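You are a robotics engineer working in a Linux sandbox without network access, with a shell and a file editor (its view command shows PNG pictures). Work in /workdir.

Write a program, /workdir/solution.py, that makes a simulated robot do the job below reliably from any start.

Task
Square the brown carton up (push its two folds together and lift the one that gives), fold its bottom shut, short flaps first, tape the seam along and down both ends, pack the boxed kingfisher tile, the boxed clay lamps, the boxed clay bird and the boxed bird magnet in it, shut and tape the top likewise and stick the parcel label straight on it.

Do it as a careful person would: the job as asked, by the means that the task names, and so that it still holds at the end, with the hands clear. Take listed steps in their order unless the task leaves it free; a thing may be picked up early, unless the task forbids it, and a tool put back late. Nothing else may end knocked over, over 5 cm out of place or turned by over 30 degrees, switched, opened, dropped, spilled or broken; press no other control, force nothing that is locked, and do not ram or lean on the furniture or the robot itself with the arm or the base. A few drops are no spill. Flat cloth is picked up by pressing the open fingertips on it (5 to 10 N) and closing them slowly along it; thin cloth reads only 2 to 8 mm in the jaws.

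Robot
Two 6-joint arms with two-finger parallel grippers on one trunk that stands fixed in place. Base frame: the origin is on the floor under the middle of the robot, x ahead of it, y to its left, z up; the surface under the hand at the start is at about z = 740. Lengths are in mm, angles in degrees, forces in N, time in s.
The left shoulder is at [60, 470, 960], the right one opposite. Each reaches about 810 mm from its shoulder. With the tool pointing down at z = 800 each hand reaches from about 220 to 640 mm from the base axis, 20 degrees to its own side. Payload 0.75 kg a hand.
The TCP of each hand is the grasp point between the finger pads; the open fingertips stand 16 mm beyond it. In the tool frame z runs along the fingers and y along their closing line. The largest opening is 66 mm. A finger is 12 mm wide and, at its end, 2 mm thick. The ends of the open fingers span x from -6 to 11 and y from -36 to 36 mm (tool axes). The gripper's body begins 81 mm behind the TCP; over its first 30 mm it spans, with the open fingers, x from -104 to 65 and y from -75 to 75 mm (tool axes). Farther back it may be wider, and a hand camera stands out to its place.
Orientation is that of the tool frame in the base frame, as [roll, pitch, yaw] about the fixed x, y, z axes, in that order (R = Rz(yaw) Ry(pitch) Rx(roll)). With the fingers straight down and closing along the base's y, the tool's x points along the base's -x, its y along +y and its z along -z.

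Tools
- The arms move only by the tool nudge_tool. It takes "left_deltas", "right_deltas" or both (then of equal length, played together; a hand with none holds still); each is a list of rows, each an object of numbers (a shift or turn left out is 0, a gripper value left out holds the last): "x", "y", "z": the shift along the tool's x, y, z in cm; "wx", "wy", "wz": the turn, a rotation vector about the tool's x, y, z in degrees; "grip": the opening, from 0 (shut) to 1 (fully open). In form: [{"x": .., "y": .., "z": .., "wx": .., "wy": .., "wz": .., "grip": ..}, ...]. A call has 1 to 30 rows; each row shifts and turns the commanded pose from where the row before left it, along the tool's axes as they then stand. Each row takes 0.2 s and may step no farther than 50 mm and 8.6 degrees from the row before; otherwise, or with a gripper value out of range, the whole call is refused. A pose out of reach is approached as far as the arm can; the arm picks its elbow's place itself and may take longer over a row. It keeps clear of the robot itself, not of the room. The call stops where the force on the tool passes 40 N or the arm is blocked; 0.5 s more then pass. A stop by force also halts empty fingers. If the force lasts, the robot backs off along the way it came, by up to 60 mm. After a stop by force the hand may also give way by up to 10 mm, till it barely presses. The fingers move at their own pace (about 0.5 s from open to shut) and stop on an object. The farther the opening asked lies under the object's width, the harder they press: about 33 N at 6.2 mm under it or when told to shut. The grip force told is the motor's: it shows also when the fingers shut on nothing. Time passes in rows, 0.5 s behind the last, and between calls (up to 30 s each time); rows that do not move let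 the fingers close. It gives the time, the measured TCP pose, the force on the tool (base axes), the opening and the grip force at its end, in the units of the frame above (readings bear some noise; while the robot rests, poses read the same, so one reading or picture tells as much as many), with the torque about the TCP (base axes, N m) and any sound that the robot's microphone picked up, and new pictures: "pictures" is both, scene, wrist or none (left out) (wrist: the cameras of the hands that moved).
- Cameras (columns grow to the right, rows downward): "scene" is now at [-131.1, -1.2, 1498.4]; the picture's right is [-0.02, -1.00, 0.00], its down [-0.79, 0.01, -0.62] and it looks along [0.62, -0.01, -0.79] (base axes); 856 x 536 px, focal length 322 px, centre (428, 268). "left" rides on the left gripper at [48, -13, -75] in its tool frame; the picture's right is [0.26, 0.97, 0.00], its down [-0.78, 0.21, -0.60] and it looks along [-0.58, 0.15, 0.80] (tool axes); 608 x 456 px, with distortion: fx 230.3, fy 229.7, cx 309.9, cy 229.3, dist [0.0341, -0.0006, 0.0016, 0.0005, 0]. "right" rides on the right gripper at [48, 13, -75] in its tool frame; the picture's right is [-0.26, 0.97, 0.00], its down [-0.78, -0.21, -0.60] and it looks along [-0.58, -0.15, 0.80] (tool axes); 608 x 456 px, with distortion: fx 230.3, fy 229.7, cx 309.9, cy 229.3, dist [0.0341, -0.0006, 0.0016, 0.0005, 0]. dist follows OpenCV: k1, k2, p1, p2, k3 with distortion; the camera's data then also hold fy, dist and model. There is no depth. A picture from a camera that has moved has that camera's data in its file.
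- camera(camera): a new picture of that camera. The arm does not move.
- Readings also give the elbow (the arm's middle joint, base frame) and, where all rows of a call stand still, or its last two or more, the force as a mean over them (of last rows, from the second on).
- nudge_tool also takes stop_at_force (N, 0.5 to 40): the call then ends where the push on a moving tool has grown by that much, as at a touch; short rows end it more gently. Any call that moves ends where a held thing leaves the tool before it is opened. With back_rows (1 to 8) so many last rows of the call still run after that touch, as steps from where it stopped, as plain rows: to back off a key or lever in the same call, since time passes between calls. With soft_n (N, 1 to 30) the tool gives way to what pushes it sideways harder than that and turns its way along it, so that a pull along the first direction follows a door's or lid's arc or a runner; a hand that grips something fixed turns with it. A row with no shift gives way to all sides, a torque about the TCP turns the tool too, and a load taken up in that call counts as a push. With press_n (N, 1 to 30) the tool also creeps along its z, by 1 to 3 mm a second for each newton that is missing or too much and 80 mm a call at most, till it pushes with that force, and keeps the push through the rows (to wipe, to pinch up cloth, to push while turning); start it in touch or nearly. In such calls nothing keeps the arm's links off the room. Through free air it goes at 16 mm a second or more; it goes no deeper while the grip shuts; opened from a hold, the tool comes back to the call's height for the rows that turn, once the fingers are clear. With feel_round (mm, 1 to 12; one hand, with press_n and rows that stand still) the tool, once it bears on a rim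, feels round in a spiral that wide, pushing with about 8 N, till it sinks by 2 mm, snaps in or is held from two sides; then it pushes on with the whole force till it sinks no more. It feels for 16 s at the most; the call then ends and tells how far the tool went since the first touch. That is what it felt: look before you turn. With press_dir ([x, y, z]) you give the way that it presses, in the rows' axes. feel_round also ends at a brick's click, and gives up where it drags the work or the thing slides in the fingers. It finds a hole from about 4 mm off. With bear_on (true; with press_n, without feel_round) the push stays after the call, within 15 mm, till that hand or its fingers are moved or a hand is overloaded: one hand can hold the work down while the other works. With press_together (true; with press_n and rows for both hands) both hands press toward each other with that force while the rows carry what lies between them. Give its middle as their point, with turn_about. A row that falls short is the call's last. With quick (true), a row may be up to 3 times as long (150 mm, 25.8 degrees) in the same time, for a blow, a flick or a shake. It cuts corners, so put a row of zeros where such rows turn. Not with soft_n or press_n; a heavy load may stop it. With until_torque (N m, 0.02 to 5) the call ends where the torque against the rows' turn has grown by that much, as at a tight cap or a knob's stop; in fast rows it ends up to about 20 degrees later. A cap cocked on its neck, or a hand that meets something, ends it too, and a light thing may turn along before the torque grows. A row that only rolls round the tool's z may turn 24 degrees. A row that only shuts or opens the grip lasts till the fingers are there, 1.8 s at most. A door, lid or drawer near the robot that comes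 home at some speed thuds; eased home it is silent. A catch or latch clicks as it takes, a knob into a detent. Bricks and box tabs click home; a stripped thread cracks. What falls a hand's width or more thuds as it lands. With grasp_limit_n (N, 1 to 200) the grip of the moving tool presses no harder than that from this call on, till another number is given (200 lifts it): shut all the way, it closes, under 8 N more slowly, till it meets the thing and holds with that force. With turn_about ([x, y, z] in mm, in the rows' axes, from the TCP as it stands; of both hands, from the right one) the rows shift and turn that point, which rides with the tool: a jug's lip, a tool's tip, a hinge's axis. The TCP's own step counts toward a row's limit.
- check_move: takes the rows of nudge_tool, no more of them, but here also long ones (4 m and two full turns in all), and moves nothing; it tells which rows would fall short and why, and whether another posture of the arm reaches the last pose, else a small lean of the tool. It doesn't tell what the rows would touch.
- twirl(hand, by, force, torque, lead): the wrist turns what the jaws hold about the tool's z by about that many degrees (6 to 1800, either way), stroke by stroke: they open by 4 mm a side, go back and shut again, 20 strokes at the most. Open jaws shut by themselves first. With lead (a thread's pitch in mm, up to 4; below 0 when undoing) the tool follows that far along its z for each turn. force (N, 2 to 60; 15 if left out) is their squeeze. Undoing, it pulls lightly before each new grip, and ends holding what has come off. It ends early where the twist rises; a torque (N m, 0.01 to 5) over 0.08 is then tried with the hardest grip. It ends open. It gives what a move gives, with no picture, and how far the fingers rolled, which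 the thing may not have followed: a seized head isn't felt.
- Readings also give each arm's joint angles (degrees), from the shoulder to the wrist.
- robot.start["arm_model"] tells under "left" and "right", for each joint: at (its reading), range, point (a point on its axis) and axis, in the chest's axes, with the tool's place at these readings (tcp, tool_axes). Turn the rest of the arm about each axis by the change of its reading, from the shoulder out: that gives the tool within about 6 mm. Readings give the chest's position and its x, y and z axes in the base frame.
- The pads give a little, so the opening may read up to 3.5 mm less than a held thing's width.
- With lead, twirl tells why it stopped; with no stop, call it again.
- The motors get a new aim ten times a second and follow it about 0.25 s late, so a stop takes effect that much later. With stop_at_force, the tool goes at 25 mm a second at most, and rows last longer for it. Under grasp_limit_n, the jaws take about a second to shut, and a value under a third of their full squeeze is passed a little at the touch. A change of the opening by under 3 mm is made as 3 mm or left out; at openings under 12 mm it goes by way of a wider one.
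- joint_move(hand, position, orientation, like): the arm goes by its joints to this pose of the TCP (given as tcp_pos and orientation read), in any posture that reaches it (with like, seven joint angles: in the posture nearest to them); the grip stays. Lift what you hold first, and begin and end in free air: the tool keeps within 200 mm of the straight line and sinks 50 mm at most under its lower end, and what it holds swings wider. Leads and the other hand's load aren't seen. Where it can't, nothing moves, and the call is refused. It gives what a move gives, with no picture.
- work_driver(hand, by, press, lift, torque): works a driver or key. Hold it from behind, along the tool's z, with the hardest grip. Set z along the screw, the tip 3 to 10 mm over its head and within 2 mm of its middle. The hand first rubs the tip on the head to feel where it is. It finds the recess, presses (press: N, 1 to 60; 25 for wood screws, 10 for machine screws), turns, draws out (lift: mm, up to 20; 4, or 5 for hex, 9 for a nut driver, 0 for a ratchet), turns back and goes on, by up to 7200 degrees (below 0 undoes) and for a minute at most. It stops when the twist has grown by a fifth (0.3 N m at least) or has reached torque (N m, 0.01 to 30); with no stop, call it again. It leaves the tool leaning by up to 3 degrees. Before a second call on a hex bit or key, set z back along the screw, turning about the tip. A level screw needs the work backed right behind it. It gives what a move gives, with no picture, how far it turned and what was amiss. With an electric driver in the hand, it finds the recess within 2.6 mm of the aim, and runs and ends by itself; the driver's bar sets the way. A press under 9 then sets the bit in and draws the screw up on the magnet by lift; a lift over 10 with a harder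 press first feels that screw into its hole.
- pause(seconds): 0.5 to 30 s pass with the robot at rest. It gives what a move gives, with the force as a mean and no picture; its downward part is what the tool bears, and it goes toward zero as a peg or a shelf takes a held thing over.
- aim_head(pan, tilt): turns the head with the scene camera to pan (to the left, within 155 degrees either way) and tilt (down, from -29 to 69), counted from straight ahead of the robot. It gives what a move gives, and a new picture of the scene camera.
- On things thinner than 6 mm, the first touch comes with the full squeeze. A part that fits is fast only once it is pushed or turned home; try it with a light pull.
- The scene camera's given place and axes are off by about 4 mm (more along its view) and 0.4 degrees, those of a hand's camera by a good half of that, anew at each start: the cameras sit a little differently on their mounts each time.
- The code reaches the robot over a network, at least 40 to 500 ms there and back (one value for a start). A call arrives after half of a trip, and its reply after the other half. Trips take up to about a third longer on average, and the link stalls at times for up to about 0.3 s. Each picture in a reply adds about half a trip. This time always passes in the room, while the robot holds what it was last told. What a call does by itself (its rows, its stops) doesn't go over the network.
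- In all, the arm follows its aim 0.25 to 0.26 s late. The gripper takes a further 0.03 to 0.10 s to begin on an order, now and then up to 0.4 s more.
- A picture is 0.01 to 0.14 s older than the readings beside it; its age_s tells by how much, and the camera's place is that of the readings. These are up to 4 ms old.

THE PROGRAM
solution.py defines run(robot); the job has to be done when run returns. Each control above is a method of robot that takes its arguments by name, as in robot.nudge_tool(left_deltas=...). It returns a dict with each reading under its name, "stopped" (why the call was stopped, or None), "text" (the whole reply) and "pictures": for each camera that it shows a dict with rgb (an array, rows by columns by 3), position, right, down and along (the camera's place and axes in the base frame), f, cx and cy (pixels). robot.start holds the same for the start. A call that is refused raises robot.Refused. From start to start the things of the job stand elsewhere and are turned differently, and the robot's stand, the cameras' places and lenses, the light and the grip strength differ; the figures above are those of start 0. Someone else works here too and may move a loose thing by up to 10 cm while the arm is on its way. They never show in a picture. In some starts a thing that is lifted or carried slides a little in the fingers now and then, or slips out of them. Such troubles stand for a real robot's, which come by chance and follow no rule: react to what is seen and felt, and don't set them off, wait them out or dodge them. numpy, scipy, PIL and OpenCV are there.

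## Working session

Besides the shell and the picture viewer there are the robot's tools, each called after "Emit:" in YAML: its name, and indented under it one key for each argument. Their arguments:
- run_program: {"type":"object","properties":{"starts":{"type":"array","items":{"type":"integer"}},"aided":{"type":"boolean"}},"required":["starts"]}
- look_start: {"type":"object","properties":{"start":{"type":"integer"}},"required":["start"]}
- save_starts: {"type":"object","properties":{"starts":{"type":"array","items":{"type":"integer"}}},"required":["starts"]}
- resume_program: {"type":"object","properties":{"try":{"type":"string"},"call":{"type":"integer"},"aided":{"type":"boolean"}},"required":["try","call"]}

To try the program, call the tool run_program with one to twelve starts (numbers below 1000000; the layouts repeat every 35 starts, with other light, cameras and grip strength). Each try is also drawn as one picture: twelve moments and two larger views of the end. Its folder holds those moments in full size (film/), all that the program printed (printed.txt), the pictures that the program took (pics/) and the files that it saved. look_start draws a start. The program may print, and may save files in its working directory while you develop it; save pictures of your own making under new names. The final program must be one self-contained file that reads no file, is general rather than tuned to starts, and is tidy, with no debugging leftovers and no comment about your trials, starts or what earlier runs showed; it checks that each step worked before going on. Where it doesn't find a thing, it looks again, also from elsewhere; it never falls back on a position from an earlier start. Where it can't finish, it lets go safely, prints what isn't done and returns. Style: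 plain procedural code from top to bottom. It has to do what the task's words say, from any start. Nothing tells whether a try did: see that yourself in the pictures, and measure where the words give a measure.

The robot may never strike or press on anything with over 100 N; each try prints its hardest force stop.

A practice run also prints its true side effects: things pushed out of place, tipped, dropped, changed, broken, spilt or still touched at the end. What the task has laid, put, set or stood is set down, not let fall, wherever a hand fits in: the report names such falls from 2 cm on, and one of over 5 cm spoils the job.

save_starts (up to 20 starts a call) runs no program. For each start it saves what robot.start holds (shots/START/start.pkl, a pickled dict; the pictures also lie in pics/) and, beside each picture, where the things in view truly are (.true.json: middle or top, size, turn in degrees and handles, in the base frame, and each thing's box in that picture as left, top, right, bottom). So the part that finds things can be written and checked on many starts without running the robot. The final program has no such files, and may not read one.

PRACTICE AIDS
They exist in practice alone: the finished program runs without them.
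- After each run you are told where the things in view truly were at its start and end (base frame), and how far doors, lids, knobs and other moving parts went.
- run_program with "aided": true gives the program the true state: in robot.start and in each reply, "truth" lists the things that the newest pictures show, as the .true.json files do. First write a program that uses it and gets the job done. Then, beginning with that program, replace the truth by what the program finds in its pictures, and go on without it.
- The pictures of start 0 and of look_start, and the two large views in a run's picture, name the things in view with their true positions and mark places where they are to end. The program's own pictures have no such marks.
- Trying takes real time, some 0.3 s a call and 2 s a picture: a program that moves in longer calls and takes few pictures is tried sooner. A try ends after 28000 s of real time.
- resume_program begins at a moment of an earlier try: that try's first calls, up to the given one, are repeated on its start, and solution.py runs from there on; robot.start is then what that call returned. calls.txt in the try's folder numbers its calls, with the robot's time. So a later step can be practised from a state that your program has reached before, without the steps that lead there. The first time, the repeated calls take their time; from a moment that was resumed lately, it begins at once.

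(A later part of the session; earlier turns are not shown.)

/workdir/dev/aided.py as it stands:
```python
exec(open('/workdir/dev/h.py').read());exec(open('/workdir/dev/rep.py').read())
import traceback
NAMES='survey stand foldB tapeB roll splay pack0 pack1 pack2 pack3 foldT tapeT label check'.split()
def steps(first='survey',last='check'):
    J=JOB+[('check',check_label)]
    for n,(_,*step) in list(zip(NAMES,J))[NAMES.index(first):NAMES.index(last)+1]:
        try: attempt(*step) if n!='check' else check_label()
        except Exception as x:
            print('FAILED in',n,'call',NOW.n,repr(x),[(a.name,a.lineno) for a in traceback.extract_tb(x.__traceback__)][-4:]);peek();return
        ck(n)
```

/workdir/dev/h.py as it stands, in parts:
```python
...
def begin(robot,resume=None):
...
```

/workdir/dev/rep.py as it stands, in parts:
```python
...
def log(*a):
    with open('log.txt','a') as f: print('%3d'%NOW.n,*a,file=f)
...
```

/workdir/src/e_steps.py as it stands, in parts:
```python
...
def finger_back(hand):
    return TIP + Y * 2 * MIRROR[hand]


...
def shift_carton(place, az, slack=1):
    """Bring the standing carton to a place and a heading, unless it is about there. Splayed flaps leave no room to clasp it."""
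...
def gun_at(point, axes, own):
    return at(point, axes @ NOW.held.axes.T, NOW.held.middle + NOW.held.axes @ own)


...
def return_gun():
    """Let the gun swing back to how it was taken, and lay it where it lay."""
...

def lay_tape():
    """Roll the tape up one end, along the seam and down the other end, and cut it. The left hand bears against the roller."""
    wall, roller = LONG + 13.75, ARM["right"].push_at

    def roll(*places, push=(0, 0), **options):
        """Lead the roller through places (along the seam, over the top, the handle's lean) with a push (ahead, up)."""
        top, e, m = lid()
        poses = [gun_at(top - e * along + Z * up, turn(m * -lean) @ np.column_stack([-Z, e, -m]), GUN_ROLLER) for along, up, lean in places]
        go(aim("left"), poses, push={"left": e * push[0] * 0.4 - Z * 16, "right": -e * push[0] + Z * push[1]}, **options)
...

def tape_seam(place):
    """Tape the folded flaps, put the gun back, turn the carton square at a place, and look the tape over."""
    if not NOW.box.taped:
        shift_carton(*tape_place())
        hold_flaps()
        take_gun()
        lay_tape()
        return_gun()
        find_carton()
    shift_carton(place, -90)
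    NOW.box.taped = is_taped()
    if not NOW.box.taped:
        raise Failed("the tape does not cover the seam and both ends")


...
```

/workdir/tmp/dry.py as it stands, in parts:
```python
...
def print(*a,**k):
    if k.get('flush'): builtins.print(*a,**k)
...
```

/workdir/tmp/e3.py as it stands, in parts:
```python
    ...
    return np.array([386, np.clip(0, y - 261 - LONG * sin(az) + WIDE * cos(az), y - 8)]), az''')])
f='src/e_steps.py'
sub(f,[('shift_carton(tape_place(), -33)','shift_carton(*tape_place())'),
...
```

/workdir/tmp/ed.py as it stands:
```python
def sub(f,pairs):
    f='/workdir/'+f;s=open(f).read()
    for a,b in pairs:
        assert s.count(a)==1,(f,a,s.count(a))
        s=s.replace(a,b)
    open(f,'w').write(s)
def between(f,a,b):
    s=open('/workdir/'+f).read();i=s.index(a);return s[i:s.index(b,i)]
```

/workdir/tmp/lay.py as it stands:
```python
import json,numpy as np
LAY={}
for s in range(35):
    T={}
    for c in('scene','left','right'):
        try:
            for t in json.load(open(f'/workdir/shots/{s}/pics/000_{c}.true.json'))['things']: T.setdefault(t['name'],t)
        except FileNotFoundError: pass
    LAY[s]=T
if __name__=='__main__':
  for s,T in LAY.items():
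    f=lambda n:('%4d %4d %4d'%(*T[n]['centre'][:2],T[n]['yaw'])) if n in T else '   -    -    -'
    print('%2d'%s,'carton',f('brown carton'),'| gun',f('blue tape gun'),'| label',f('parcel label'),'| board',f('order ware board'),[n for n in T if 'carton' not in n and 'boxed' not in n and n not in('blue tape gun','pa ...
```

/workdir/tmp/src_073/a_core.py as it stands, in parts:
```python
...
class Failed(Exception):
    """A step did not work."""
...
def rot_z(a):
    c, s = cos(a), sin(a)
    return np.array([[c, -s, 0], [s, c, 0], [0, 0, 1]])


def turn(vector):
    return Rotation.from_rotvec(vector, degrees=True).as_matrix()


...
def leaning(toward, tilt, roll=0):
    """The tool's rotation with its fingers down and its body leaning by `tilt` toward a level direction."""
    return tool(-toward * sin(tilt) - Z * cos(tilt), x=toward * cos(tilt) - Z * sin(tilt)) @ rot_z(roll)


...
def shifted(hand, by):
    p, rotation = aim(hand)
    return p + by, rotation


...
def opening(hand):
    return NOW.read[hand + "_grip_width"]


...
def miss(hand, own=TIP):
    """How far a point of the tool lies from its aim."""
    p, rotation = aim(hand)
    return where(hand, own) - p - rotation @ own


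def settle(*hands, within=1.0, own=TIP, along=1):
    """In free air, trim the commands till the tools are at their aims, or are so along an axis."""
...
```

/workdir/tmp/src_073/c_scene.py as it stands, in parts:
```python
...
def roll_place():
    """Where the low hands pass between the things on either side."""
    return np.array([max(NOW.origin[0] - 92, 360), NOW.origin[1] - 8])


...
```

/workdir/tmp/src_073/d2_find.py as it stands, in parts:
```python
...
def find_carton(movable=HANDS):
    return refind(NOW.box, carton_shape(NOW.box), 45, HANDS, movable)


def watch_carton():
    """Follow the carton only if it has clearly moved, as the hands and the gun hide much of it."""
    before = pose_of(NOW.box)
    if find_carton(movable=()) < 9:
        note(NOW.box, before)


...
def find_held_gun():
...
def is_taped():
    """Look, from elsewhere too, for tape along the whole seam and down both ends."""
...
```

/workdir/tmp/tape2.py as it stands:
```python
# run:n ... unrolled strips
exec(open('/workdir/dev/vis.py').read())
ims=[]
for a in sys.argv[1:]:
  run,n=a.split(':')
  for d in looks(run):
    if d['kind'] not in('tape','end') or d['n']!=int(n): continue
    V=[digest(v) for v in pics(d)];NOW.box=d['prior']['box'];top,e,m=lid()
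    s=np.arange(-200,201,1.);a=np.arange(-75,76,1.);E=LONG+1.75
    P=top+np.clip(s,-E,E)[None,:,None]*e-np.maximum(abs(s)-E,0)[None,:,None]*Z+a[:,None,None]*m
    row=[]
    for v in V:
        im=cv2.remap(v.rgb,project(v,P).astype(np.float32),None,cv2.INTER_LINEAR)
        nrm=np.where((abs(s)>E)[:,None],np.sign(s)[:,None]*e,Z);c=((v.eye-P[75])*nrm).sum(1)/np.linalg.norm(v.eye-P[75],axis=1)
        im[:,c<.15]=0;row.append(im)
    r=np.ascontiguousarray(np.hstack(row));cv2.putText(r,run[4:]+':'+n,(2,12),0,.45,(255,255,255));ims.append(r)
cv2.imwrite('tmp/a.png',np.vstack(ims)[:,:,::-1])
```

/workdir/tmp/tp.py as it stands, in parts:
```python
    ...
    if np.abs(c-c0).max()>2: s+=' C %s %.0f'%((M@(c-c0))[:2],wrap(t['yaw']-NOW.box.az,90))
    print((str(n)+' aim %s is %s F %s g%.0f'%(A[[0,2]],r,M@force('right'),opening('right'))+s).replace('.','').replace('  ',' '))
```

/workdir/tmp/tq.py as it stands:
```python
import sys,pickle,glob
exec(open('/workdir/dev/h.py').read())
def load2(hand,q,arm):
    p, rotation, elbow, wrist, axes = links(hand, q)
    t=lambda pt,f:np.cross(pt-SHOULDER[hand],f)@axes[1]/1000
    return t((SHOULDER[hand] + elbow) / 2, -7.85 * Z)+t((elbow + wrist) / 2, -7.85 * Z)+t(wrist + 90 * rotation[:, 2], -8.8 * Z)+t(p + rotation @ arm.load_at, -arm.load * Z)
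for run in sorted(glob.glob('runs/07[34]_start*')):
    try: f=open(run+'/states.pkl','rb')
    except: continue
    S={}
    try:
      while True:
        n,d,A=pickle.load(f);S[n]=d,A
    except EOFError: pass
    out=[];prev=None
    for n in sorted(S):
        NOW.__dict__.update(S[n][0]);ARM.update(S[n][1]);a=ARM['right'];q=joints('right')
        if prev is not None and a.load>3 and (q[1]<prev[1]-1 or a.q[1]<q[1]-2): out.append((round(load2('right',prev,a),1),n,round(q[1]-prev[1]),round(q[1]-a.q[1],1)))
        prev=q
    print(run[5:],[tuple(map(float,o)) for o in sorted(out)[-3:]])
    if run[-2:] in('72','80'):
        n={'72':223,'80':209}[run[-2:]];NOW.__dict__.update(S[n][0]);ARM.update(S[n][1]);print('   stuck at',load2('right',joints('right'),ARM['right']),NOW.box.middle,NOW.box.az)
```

View /workdir/tmp/a.png

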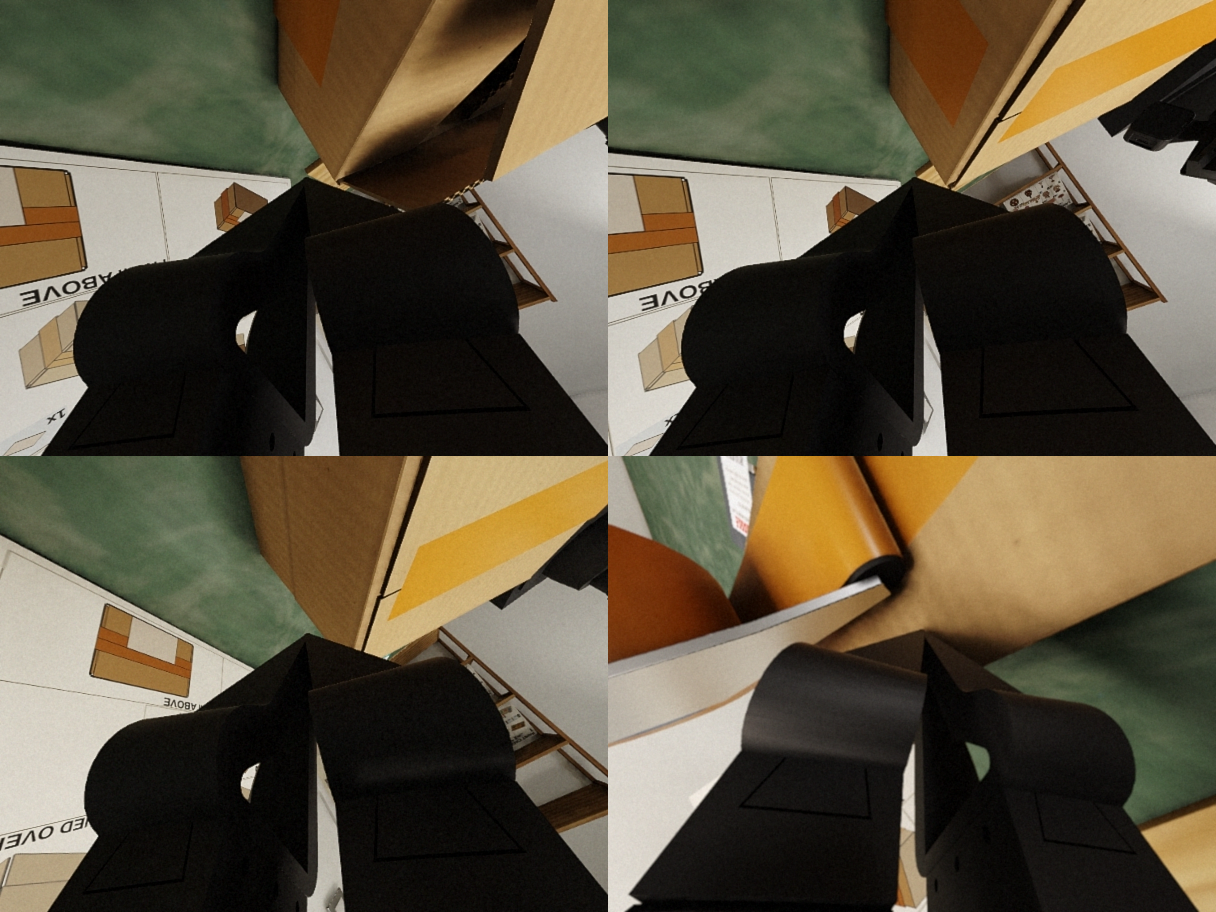

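```bash
cd /workdir; grep "held gun" runs/074_start87/log.txt | head -4; python3 tmp/tp.py 074_start87 498 535 | head -22; cat tmp/dry.py tmp/alldry.sh tmp/ed.py
```

```text
177 held gun w 0.63 pitch -4.9 true -5.3 grip [-35.8 -16.6  -7.1] g 21.7
224 held gun w 0.64 pitch 45.2 true 45.9 grip [-55.8 -17.1 -13.8] g 21.7
494 held gun w 0.62 pitch -6.8 true -6.4 grip [-37.4 -16.8  -5.4] g 21.7
542 held gun w 0.64 pitch 46.2 true 46.9 grip [-54.2 -16.9 -14.8] g 21.7
498 aim [-132 -45] is [-132  0 -46] F [ 3 -4 -1] g22 T [-129  4 -46] l-39
499 aim [-132 -45] is [-132  -1 -48] F [-4 5 -7] g22 T [-130  3 -48] l-39
500 aim [-132 -45] is [-131  -0 -46] F [-0 1 -7] g22 T [-128  4 -45] l-39
501 aim [-132 -45] is [-133  -1 -46] F [-4 4 -8] g22 T [-130  4 -46] l-39
502 aim [-121 -45] is [-121  0 -47] F [-9 4 -7] g22 T [-121  6 -50] l-37
503 aim [-121 -45] is [-107  2 -48] F [-10  3 -6] g23 T [-120  19 -66] l-30
504 aim [-121 -24] is [-106  1 -27] F [-9 5 -9] g23 T [-120  19 -48] l-30
505 aim [-121  -2] is [-106  2  -5] F [-9 4 -8] g23 T [-120  21 -26] l-30
506 aim [-123  0] is [-124  -1  1] F [ 0 -0 -7] g22 T [-122  16  -7] l-37
510 aim [-88 24] is [-89 -1 19] F [-3 5 -7] g22 T [-87 15 14] l-17
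511 aim [-88 12] is [-88  1 16] F [-2 1 6] g22 T [-81 15 13] l-18
512 aim [-10 12] is [-9 1 13] F [-2 4 0] g22 T [ 2 8 13] l-20
513 aim [-10 12] is [-9 1 13] F [-2 4 0] g22 T [ 1 9 12] l-19
514 aim [-10 12] is [-8 1 13] F [-1 4 -0] g22 T [ 2 6 13] l-19
515 aim [-10 12] is [-9 0 12] F [-2 3 -0] g22 T [ 3 5 13] l-19
519 aim [100 12] is [102 -2  9] F [ 1 1 -3] g22 T [112  5  7] l-18
520 aim [100 18] is [101 -1 15] F [ 0 1 -8] g22 T [106  9 11] l-16
521 aim [129  0] is [129  1 -3] F [-3 -4 -2] g22 T [128 11 -10] l62
522 aim [120  0] is [116  1 -7] F [ 8 5 -7] g22 T [120  8 -19] l60
523 aim [120  0] is [103  2 -8] F [ 8 5 -7] g24 T [120 11 -35] l53
524 aim [120 -22] is [102  0 -31] F [ 5 1 -2] g24 T [121  7 -57] l51
525 aim [121 -44] is [100 -0 -52] F [ 5 1 -2] g24 T [121  9 -77] l46
# dry run with an ideal fake robot: checks reach of every step on all layouts
import sys;sys.path.insert(0,'/workdir/tmp')
from lay import LAY
import glob
for f in sorted(glob.glob('/workdir/src/*.py')): exec(compile(open(f).read(),f,'exec'))
import traceback,time
np.set_printoptions(precision=0,suppress=True,linewidth=200)
import os;LIM=int(os.environ.get("LIM",7));W={'left':66,'right':66};LOW={};STEP=['']
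def call(name,**k): return {'stopped':None,'text':''}
def joints(h): return ARM[h].q
def opening(h): return W[h]
def force(h): return sleeve()[1]*30*MIRROR[h]*(STEP[0]=='open')
import builtins
def print(*a,**k):
    if k.get('flush'): builtins.print(*a,**k)
def play(paths,grip=None,push=None,**k):
    for h,p in paths.items():
        for q in p:
            v=min(margin(q),abs(q[4]),headroom(h,q),hand_clearance(forward(h,q),0,LP)+4 if STEP[0][:4] in('roll','unya','stan','spla') else 99);key=STEP[0]+':'+h[0]
            if v<LOW.get(key,(99,))[0]: LOW[key]=(v,q)
        ARM[h].q=p[-1]
    W.update(grip or {});return True
def anchor(h,q): ARM[h].q=q;ARM[h].adrift=False
def jaws(limit=200,**w):
    for h,v in w.items(): W[h]=v or {'stand':3,'tape':22,'labe':0}.get(STEP[0][:5] if STEP[0]=='stand' else STEP[0][:4],0) or (GOODS[list(GOODS)[int(STEP[0][4])]].size[1]-1 if STEP[0][:4]=='pack' else 0)
for n in('find_flat','find_sleeve','find_carton','find_gun','find_label','find_held_label','find_stood'): globals()[n]=lambda *a,**k:0
find_good=check_packed=lambda n:0
find_held_good=lambda n,g:(list(g),0)
find_flaps=lambda *a:0
def log(*a):
    if a[0][:5]=='table' and a[1:3]!=(20,-35): msg.append(a[1:3])
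    if a[0]=='take' and int(a[2].split()[1])<2: msg.append(a[1][-4:]+a[2])
def find_held_gun(): pivot_gun_to(3 if gun_pitch()<30 else 49)
is_taped=watch_carton=lambda:True
find_packed=find_held_good=lambda n:0
find_held_label=lambda:(0,0)
def _open():
    global where
    w=where
    def fake(h,own=None):
        if own is None: return w(h)
        p=w(h,own);p[2]=max(p[2],TABLE+(0.8 if h=='right' else 3));return p
    where=fake
    try: open_carton()
    finally: where=w
STEPS=[('open',_open),('stand',lambda:stand_carton(True)),('foldB',fold_flaps),('tapeB',lambda:tape_seam(roll_place())),('roll',turn_over),('splay',open_top)]+[('pack%d'%i,(lambda n:lambda:pack(n))(n)) for i,n in enumerate(GOODS)]+[
 ('foldT',fold_flaps),('tapeT',lambda:tape_seam(work_place())),('label',label_parcel)]
for s in map(int,sys.argv[1:]):
    T=LAY[s];LOW.clear();t0=time.time()
    if 'brown carton' not in T: continue
    for h in HANDS: ARM[h]=SimpleNamespace(q=SURVEY[-1].copy(),adrift=False,holds=None,push=np.zeros(3),load=0,push_at=TIP,offset=np.zeros(6))
    t=T['brown carton'];NOW.box=carton_state(t['centre'],t['yaw'],'sleeve',2);NOW.origin=NOW.box.middle[:2].copy();NOW.edge_height,NOW.gun_place,NOW.packed=8.6,None,{}
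    t=T['parcel label'];NOW.label=SimpleNamespace(middle=np.array(t['centre']),az=t['yaw']+90);NOW.gun=SimpleNamespace(middle=NOW.label.middle+rot_z(t['yaw']+90)@[0,133,-46],az=t['yaw']+90)
    NOW.goods={n:good_state(n,np.r_[T['boxed '+n]['centre'][:2],BOARD],T['boxed '+n]['yaw']) for n in GOODS};msg=[]
    for n,f in STEPS:
        STEP[0]=n;LP=loose_points()
        try: f()
        except Failed as x:
            tb=[a for a in traceback.extract_tb(x.__traceback__) if 'e_steps' in a.filename][-1];msg.append('FAIL %s %s:%s'%(n,tb.name,[a.name for a in traceback.extract_tb(x.__traceback__)][-4:]))
            for h in HANDS: ARM[h].q=SURVEY[-1].copy()
            if n=='stand': NOW.box=carton_state(work_place(),-90,'bottom up')
            if n[:4]=='roll': NOW.box=carton_state(work_place(),-90,'upright')
            for h in HANDS: ARM[h].holds=None
    print(s,NOW.origin,'%.0fs'%(time.time()-t0),msg,' '.join('%s=%.0f%s'%(k,v[0],v[1]) for k,v in LOW.items() if v[0]<LIM),flush=True)
python3 tmp/dry.py $(seq 0 2 34) > tmp/d0.txt & python3 tmp/dry.py $(seq 1 2 34) > tmp/d1.txt; wait; cat tmp/d0.txt tmp/d1.txt | sed 's/\[[- 0-9.]*\]//2g' | sort -n | grep -v 's *$' | cut -c1-130
def sub(f,pairs):
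    f='/workdir/'+f;s=open(f).read()
    for a,b in pairs:
        assert s.count(a)==1,(f,a,s.count(a))
        s=s.replace(a,b)
    open(f,'w').write(s)
def between(f,a,b):
    s=open('/workdir/'+f).read();i=s.index(a);return s[i:s.index(b,i)]
```

```bash
cd /workdir; cp -r src tmp/src_074
cat > tmp/e1.py <<'E'
exec(open('/workdir/tmp/ed.py').read())
old=between('src/e_steps.py','def lay_tape():','def tape_seam(')
new='''def rolling(along, up, lean):
    """The right hand's pose with the roller at a place along the seam and over the top, and the handle leaning ahead."""
    top, e, m = lid()
    return gun_at(top - e * along + Z * up - m * 3, turn(m * -lean) @ np.column_stack([-Z, e, -m]), GUN_ROLLER)


def roll(*places, push=(0, 0), **options):
    """Lead the roller through places with a push (ahead, up). The left hand bears against it."""
    e = lid()[1]
    go(aim("left"), [rolling(*place) for place in places], push={"left": e * push[0] * 0.4 - Z * 16, "right": -e * push[0] + Z * push[1]}, **options)


def roll_on_wall(side, places):
    """Press the roller on an end wall and lead it through places (up, lean). Prying the jaws would let it sink."""
    along, snug = side * (LONG + 13.75), opening("right") + 0.4
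    roll((along + side * 10, *places[0]), speed=100)
    settle("right", own=ARM["right"].push_at)
    roll((along, *places[0]), push=(-side * 6, 0), speed=30, rest=3)
    for push, (up, lean) in zip((9, 10, 11), places):
        roll((along, up + 8 * max(0, opening("right") - snug), lean), push=(-side * push, -side * 1.5), speed=25)
    roll((along + side * 3, *places[-1]), speed=25)


def lay_tape():
    """Roll the tape up one end, along the seam and down the other end, and cut it."""
    wall, roller = LONG + 13.75, ARM["right"].push_at
    watch_carton()
    roll((-wall - 50, 60, -15), (-wall - 40, 10, -40), speed=100, rest=0)
    roll_on_wall(-1, [(-44, -52), (-26, -54), (-8, -56)])
    watch_carton()
    for along in (-92, -72, -52):
        roll((-wall, 22, -45), (along, 26, -5), speed=60)
        roll((along, 12, -3), push=(0, -7), speed=40)
        if np.linalg.norm(miss("right", roller)) < 11:
            break
    roll((-10, 12, -3), push=(0, -7), speed=40)
    if np.linalg.norm(miss("right", roller)) > 20:
        raise Failed("the roller did not run along the seam")

    top, e, m = lid()
    aside = leaning(rot_z(35) @ m, 40, -90)
    go(left=shifted("left", Z * 30), push={"left": 0 * Z}, speed=60)
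    ARM["left"].push_at = own = finger_back("left")
    go(left=[at(top + m * 85 - e * 50 + Z * 40, aside, own), at(top + m * 55 + Z * 12, aside, own)], grip={"left": 0})
    go(left=at(top + m * 55, aside, own), push={"left": -Z * 16}, speed=40)
    watch_carton()

    roll((97, 12, -3), push=(0, -7), speed=40)
    roll((97, 20, -3), speed=40)
    roll((wall + 4, 18, 30), speed=60, rest=0)
    high = max(45, PLATFORM[1] + 93 - top[2])
    roll_on_wall(1, [(up, min(78, 10.6 + np.degrees(np.arccos((high - up) / 182.6)))) for up in (-8, -26, -44)])
    roll(*[(wall + 1 + max(0, 24.5 * cos(lean) - 10.5 * sin(lean) - 12), -48, lean) for lean in (45, 36, 28, 20)], speed=25, spin=20)
    NOW.box.taped = True
    roll((wall + 40, -40, 30), (wall + 50, 50, 10), (0, 70, 0), speed=90)
    go(left=shifted("left", Z * 30), push={"left": 0 * Z}, speed=60)
    go(left=shifted("left", Z * 40 + m * 50 + Y * 60))


'''
sub('src/e_steps.py',[(old,new)])
E
python3 tmp/e1.py; cat > solution.py <<'E'
exec(open('/workdir/dev/aided.py').read())
def run(robot):
    begin(robot,('074_start75',152))
    lay_tape();return_gun();find_carton();shift_carton(roll_place(),-90);print(is_taped())
E
```

```text
(no output)
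```

Emit:
resume_program:
  try: "runs/074_start75"
  call: 152
  aided: true

```text
start 75: the program ran to its end; ended at 421 s after 85 calls; force stops 0; side effects: none; picture: runs/075_start75/film.png
truly, at the start (base frame, mm): brown carton middle [481.0, 15.0, 742.0], turned -100.0 degrees; boxed kingfisher tile middle [337.0, 226.0, 765.0], turned -30.0 degrees; brown carton inside top [437.0, 22.0, 818.0], turned -100.0 degrees; boxed clay lamps middle [484.0, 201.0, 767.0], turned -70.0 degrees; boxed clay bird middle [497.0, 388.0, 770.0], turned -37.0 degrees; boxed bird magnet middle [618.0, 171.0, 763.0], turned 134.0 degrees; parcel label middle [464.0, -457.0, 827.0], turned -93.0 degrees; brown carton back bottom flap middle [369.0, -118.0, 751.0], turned to 0.0 degrees (shut 90.0, open 0.0); brown carton back wall middle [456.0, -133.0, 751.0], turned to 178.0 degrees (shut 90.0, open 0.0); brown carton back top flap middle [544.0, -148.0, 751.0], turned to 0.0 degrees (shut 90.0, open 0.0); blue tape gun middle [465.0, -324.0, 781.0], turned -3.0 degrees; brown carton front bottom flap middle [394.0, 30.0, 742.0], turned to 0.0 degrees (shut 90.0, open 0.0); brown carton left bottom flap middle [403.0, 59.0, 748.0], turned to 0.0 degrees (shut 90.0, open 0.0); brown carton left wall middle [486.0, 44.0, 748.0], turned to 2.0 degrees (shut 90.0, open 0.0); order ware board middle [475.0, 280.0, 746.0], turned -90.0 degrees; brown carton front top flap middle [569.0, 0.0, 742.0], turned to 0.0 degrees (shut 90.0, open 0.0)
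truly, at the end (base frame, mm): brown carton middle [309.0, 8.0, 866.0], turned -90.0 degrees; boxed kingfisher tile middle [337.0, 227.0, 765.0], turned -30.0 degrees; brown carton inside top [385.0, 8.0, 911.0], turned -90.0 degrees; boxed clay lamps middle [491.0, 272.0, 767.0], turned -69.0 degrees; boxed clay bird middle [497.0, 388.0, 770.0], turned -37.0 degrees; boxed bird magnet middle [618.0, 171.0, 763.0], turned 133.0 degrees; parcel label middle [464.0, -457.0, 827.0], turned -93.0 degrees; blue tape gun middle [461.0, -323.0, 781.0], turned -2.0 degrees; label feeder middle [490.0, -458.0, 789.0], turned -93.0 degrees; brown carton left wall middle [386.0, 114.0, 866.0], turned to 89.6 degrees (shut 90.0, open 0.0); brown carton right wall middle [385.0, -99.0, 866.0], turned to 89.6 degrees (shut 90.0, open 0.0); brown carton left bottom flap middle [386.0, 76.0, 913.0], turned to 90.0 degrees (shut 90.0, open 0.0); brown carton right bottom flap middle [385.0, -61.0, 913.0], turned to 90.0 degrees (shut 90.0, open 0.0); order ware board middle [475.0, 280.0, 746.0], turned -90.0 degrees; packing ware board middle [462.0, -391.0, 746.0], turned -93.0 degrees; brown carton back bottom flap middle [424.0, 7.0, 917.0], turned to 90.3 degrees (shut 90.0, open 0.0)
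truly, parts that move: brown carton back bottom flap turns from 90 (shut) to 0 (open) degrees: 0 at the start, -0.2 to 90.3 on the way, 90.3 at the end; brown carton back wall turns from 90 (shut) to 0 (open) degrees: 178 at the start, 45 to 178 on the way, 90.4 at the end; brown carton back top flap turns from 90 (shut) to 0 (open) degrees: 0 at the start, -0.2 to 7.8 on the way, 1 at the end; brown carton front bottom flap turns from 90 (shut) to 0 (open) degrees: 0 at the start, -0.5 to 90.3 on the way, 90.2 at the end; brown carton left bottom flap turns from 90 (shut) to 0 (open) degrees: 0 at the start, -0.9 to 146.1 on the way, 90 at the end; brown carton left wall turns from 90 (shut) to 0 (open) degrees: 2 at the start, 2 to 135 on the way, 89.6 at the end; brown carton front top flap turns from 90 (shut) to 0 (open) degrees: 0 at the start, -2.5 to 2.2 on the way, 0.7 at the end; brown carton left top flap turns from 90 (shut) to 0 (open) degrees: 0 at the start, 0 to 0 on the way, 0 at the end
False
```

```bash
cd /workdir; python3 tmp/tp.py 075_start75 150 210; grep " tape \[" runs/075_start75/log.txt; python3 tmp/tape2.py 075_start75:$(grep " tape \[" runs/075_start75/log.txt | head -1 | cut -d' ' -f1)
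```

```text
156 aim [-160  10] is [-162  -3  7] F [ 5 -5 -4] g22 T [-164 -25  12] l-40
157 aim [-131 -44] is [-130  -4 -47] F [ 0 0 -2] g22 T [-133 -26 -44] l-52
158 aim [-131 -44] is [-130  -3 -43] F [-1 0 -6] g22 T [-133 -25 -40] l-52
159 aim [-131 -44] is [-131  -2 -43] F [-5 6 -7] g22 T [-135 -24 -39] l-52
160 aim [-131 -44] is [-131  -3 -44] F [ 0 -1 -7] g22 T [-135 -24 -39] l-52
161 aim [-121 -44] is [-117  -2 -47] F [-10  5 -7] g22 T [-120 -23 -44] l-52
162 aim [-120 -44] is [-113  -1 -44] F [-11  5 -7] g22 T [-122 -23 -50] l-48
163 aim [-121 -24] is [-112  -3 -28] F [-4 0 -8] g23 T [-122 -24 -38] l-49
164 aim [-121  -3] is [-112  -3  -7] F [-5 1 -8] g23 T [-122 -22 -18] l-51
165 aim [-123  -8] is [-124  -4 -10] F [ 5 -5 -3] g23 T [-133 -26 -19] l-52
169 aim [-92 26] is [-92 -4 21] F [-3 6 -4] g22 T [-94 -16 24] l-5
170 aim [-92 12] is [-92 -4  9] F [-1 1 2] g22 T [-94 -15 12] l-4
171 aim [-10 12] is [-13 -4  9] F [-2 5 1] g22 T [-13 -15 13] l-3
172 aim [-10 12] is [-12 -4  9] F [-1 5 2] g22 T [-13 -16 12] l-3
173 aim [-10 12] is [-12 -5  9] F [-1 3 0] g22 T [-13 -17 13] l-3
178 aim [97 12] is [97 -3 8] F [-1 -2 1] g22 T [ 95 -12 12] l-4
179 aim [97 20] is [97 -4 17] F [ 1 0 -8] g22 T [ 96 -12 21] l-4
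180 aim [125 18] is [126 -3 16] F [-2 -5 -4] g22 T [126 -11 20] l29
181 aim [130 -8] is [131 -3 -12] F [-4 -5 -2] g22 T [132 -11 -10] l76
182 aim [130 -8] is [130 -3 -9] F [ 1 1 -6] g22 T [130 -12 -7] l77
183 aim [130 -8] is [130 -3 -6] F [-0 1 -7] g22 T [129 -12 -2] l78
184 aim [130 -8] is [130 -4 -11] F [ 6 6 -7] g22 T [130 -12 -9] l77
185 aim [121 -8] is [116 -2 -11] F [10 5 -6] g22 T [121 -13 -15] l74
186 aim [121 -6] is [108 -3 -14] F [ 6 2 -6] g23 T [121 -21 -30] l69
187 aim [120 -16] is [105 -2 -21] F [ 6 1 -2] g24 T [121 -22 -41] l68
188 aim [121 -32] is [101 -2 -39] F [ 8 5 -7] g24 T [121 -26 -60] l61
189 aim [124 -44] is [123 -3 -44] F [-4 -5 -2] g24 T [145 -28 -65] l61
191 aim [129 -48] is [128 -4 -53] F [ 3 6 -6] g23 T [149 -10 -50] l13
192 aim [-0 70] is [ 0 -2 69] F [ 1 -5 -3] g22 T [ 5 7 73] l-2
193 aim [-0 70] is [ 0 -2 70] F [ 1 -5 -3] g22 T [ 2 3 73] l-2
194 aim [-0 70] is [ 0 -1 70] F [ 1 -4 -3] g22 T [ 2 3 73] l-2
195 aim [-10 30] is [-10 -53 25] F [-1 6 -5] g22 T [ -8 -46 25] l-4
196 aim [-111  56] is [-109 -23  49] F [-1 7 -4] g22 T [-105 -46  52] l1
233 tape [40.  58.8  0. ]
237 tape [40.  58.8  0. ]
```

View /workdir/tmp/a.png

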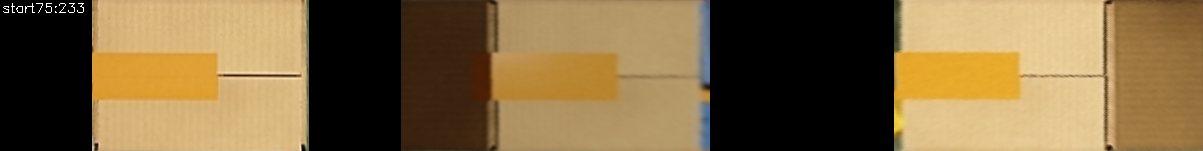

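```bash
cd /workdir; sed -i "s/F %s g%.0f'%(A\[\[0,2\]\],r,M@force('right'),opening('right'))/F %s g%.0f'%(A[[0,2]],r,M@force('right'),opening('right')*10)/" tmp/tp.py; cat > solution.py <<'E'
exec(open('/workdir/dev/aided.py').read())
def run(robot):
    begin(robot,('074_start75',152));find_held_gun()
    lay_tape();return_gun();find_carton();shift_carton(roll_place(),-90);print(is_taped())
E
cat > tmp/tt.sh <<'E'
# run a b : trace + strips of the first check
python3 tmp/tp.py $1 $2 $3; grep " tape \[" runs/$1/log.txt; python3 tmp/tape2.py $(grep " tape \[" runs/$1/log.txt | awk -v r=$1 '{print r":"$1}')
E
```

```text
(no output)
```

Emit:
resume_program:
  try: "runs/074_start75"
  call: 152
  aided: true

```text
start 75: the program ran to its end; ended at 411 s after 79 calls; force stops 0; side effects: none; picture: runs/076_start75/film.png
truly, at the start (base frame, mm): brown carton middle [481.0, 15.0, 742.0], turned -100.0 degrees; boxed kingfisher tile middle [337.0, 226.0, 765.0], turned -30.0 degrees; brown carton inside top [437.0, 22.0, 818.0], turned -100.0 degrees; boxed clay lamps middle [484.0, 201.0, 767.0], turned -70.0 degrees; boxed clay bird middle [497.0, 388.0, 770.0], turned -37.0 degrees; boxed bird magnet middle [618.0, 171.0, 763.0], turned 134.0 degrees; parcel label middle [464.0, -457.0, 827.0], turned -93.0 degrees; brown carton back bottom flap middle [369.0, -118.0, 751.0], turned to 0.0 degrees (shut 90.0, open 0.0); brown carton back wall middle [456.0, -133.0, 751.0], turned to 178.0 degrees (shut 90.0, open 0.0); brown carton back top flap middle [544.0, -148.0, 751.0], turned to 0.0 degrees (shut 90.0, open 0.0); blue tape gun middle [465.0, -324.0, 781.0], turned -3.0 degrees; brown carton front bottom flap middle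 [394.0, 30.0, 742.0], turned to 0.0 degrees (shut 90.0, open 0.0); brown carton left bottom flap middle [403.0, 59.0, 748.0], turned to 0.0 degrees (shut 90.0, open 0.0); brown carton left wall middle [486.0, 44.0, 748.0], turned to 2.0 degrees (shut 90.0, open 0.0); order ware board middle [475.0, 280.0, 746.0], turned -90.0 degrees; brown carton front top flap middle [569.0, 0.0, 742.0], turned to 0.0 degrees (shut 90.0, open 0.0)
truly, at the end (base frame, mm): brown carton middle [309.0, 8.0, 866.0], turned -90.0 degrees; boxed kingfisher tile middle [337.0, 227.0, 765.0], turned -30.0 degrees; brown carton inside top [386.0, 7.0, 911.0], turned -90.0 degrees; boxed clay lamps middle [491.0, 272.0, 767.0], turned -69.0 degrees; boxed clay bird middle [497.0, 388.0, 770.0], turned -37.0 degrees; boxed bird magnet middle [618.0, 171.0, 763.0], turned 133.0 degrees; parcel label middle [464.0, -457.0, 827.0], turned -93.0 degrees; brown carton left bottom flap middle [386.0, 76.0, 913.0], turned to 90.0 degrees (shut 90.0, open 0.0); brown carton right bottom flap middle [385.0, -62.0, 913.0], turned to 90.0 degrees (shut 90.0, open 0.0); brown carton left wall middle [387.0, 114.0, 866.0], turned to 89.7 degrees (shut 90.0, open 0.0); brown carton right wall middle [385.0, -100.0, 866.0], turned to 89.7 degrees (shut 90.0, open 0.0); brown carton front bottom flap middle [347.0, 8.0, 917.0], turned to 90.2 degrees (shut 90.0, open 0.0); blue tape gun middle [462.0, -326.0, 781.0], turned -3.0 degrees; brown carton back bottom flap middle [424.0, 6.0, 917.0], turned to 90.3 degrees (shut 90.0, open 0.0); brown carton left top flap middle [387.0, 114.0, 782.0], turned to 0.0 degrees (shut 90.0, open 0.0); brown carton right top flap middle [385.0, -100.0, 782.0], turned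 to -0.0 degrees (shut 90.0, open 0.0)
truly, parts that move: brown carton back bottom flap turns from 90 (shut) to 0 (open) degrees: 0 at the start, 0 to 90.3 on the way, 90.3 at the end; brown carton back wall turns from 90 (shut) to 0 (open) degrees: 178 at the start, 90.3 to 178 on the way, 90.3 at the end; brown carton back top flap turns from 90 (shut) to 0 (open) degrees: 0 at the start, 0 to 0.7 on the way, 0.7 at the end; brown carton front bottom flap turns from 90 (shut) to 0 (open) degrees: 0 at the start, 0 to 90.3 on the way, 90.2 at the end; brown carton left bottom flap turns from 90 (shut) to 0 (open) degrees: 0 at the start, 0 to 90.1 on the way, 90 at the end; brown carton left wall turns from 90 (shut) to 0 (open) degrees: 2 at the start, 2 to 89.7 on the way, 89.7 at the end; brown carton front top flap turns from 90 (shut) to 0 (open) degrees: 0 at the start, 0 to 1.8 on the way, 0.9 at the end; brown carton right bottom flap turns from 90 (shut) to 0 (open) degrees: 90 at the start, 90 to 90.1 on the way, 90 at the end
True
```

```bash
cd /workdir; sh tmp/tt.sh 076_start75 150 197
```

```text
159 aim [-160  10] is [-161  -3  7] F [ 4 -5 -4] g218 T [-160  -5  10] l-41
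160 aim [-131 -44] is [-130  -3 -47] F [-1 1 -2] g218 T [-128  -4 -44] l-53
161 aim [-131 -44] is [-130  -4 -44] F [-0 -0 -6] g218 T [-129  -5 -41] l-53
162 aim [-120 -44] is [-120  -2 -46] F [-11  5 -7] g221 T [-120  -3 -47] l-51
163 aim [-121 -44] is [-114  -1 -44] F [-10  4 -7] g231 T [-120  1 -57] l-47
164 aim [-121 -19] is [-112  -2 -22] F [-4 0 -8] g238 T [-121  1 -43] l-46
165 aim [-121  5] is [-112  -4  0] F [-5 0 -8] g238 T [-120  1 -20] l-48
166 aim [-124  -8] is [-126  -3  -9] F [ 3 -4 -3] g238 T [-134  1 -30] l-48
170 aim [-92 26] is [-92 -2 21] F [-3 6 -5] g218 T [-90  3 19] l-6
171 aim [-92 12] is [-93 -1 14] F [-1 1 6] g218 T [-90  3 13] l-5
172 aim [-10 12] is [-10 -2 14] F [-2 5 3] g218 T [-6 0 13] l-5
173 aim [-10 12] is [-10 -2 14] F [-2 5 3] g218 T [-6 0 13] l-5
174 aim [-10 12] is [-9 -3 14] F [-2 4 3] g218 T [-5 -0 12] l-5
175 aim [-10 12] is [-9 -3 14] F [-1 3 2] g218 T [-5 2 12] l-5
179 aim [97 12] is [97 -2 13] F [-1 -4 4] g218 T [101 -1 12] l-5
180 aim [97 20] is [97 -2 17] F [ 0 0 -7] g218 T [100  1 16] l-5
181 aim [124 18] is [126 -3 16] F [-4 -5 -4] g218 T [127 -1 14] l28
182 aim [131 -8] is [131 -3 -11] F [-4 -5 -2] g218 T [127  0 -14] l76
183 aim [131 -8] is [130 -3 -9] F [-0 -2 -8] g218 T [127  0 -11] l76
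184 aim [131 -8] is [131 -3 -8] F [-1 -1 -6] g218 T [127  0 -10] l76
185 aim [120 -8] is [117 -2 -12] F [ 9 6 -6] g228 T [122 -0 -27] l71
186 aim [121 -3] is [110 -4 -13] F [ 7 3 -7] g239 T [122 -2 -40] l66
187 aim [121 -12] is [107 -3 -18] F [ 5 0 -2] g243 T [121 -3 -47] l65
188 aim [121 -27] is [103 -3 -35] F [ 8 5 -7] g244 T [122 -1 -64] l58
189 aim [124 -44] is [124 -4 -45] F [-4 -4 -2] g244 T [144 -4 -74] l59
191 aim [129 -48] is [129 -4 -52] F [ 3 6 -6] g241 T [160  2 -56] l10
192 aim [ 0 70] is [ 1 -3 69] F [ 0 -5 -5] g224 T [11 8 67] l-4
193 aim [ 0 70] is [ 1 -2 69] F [ 1 -5 -5] g224 T [11 5 69] l-4
194 aim [ 0 70] is [ 1 -2 70] F [ 1 -4 -5] g224 T [ 9 7 68] l-3
231 tape [100. 100. 100.]
```

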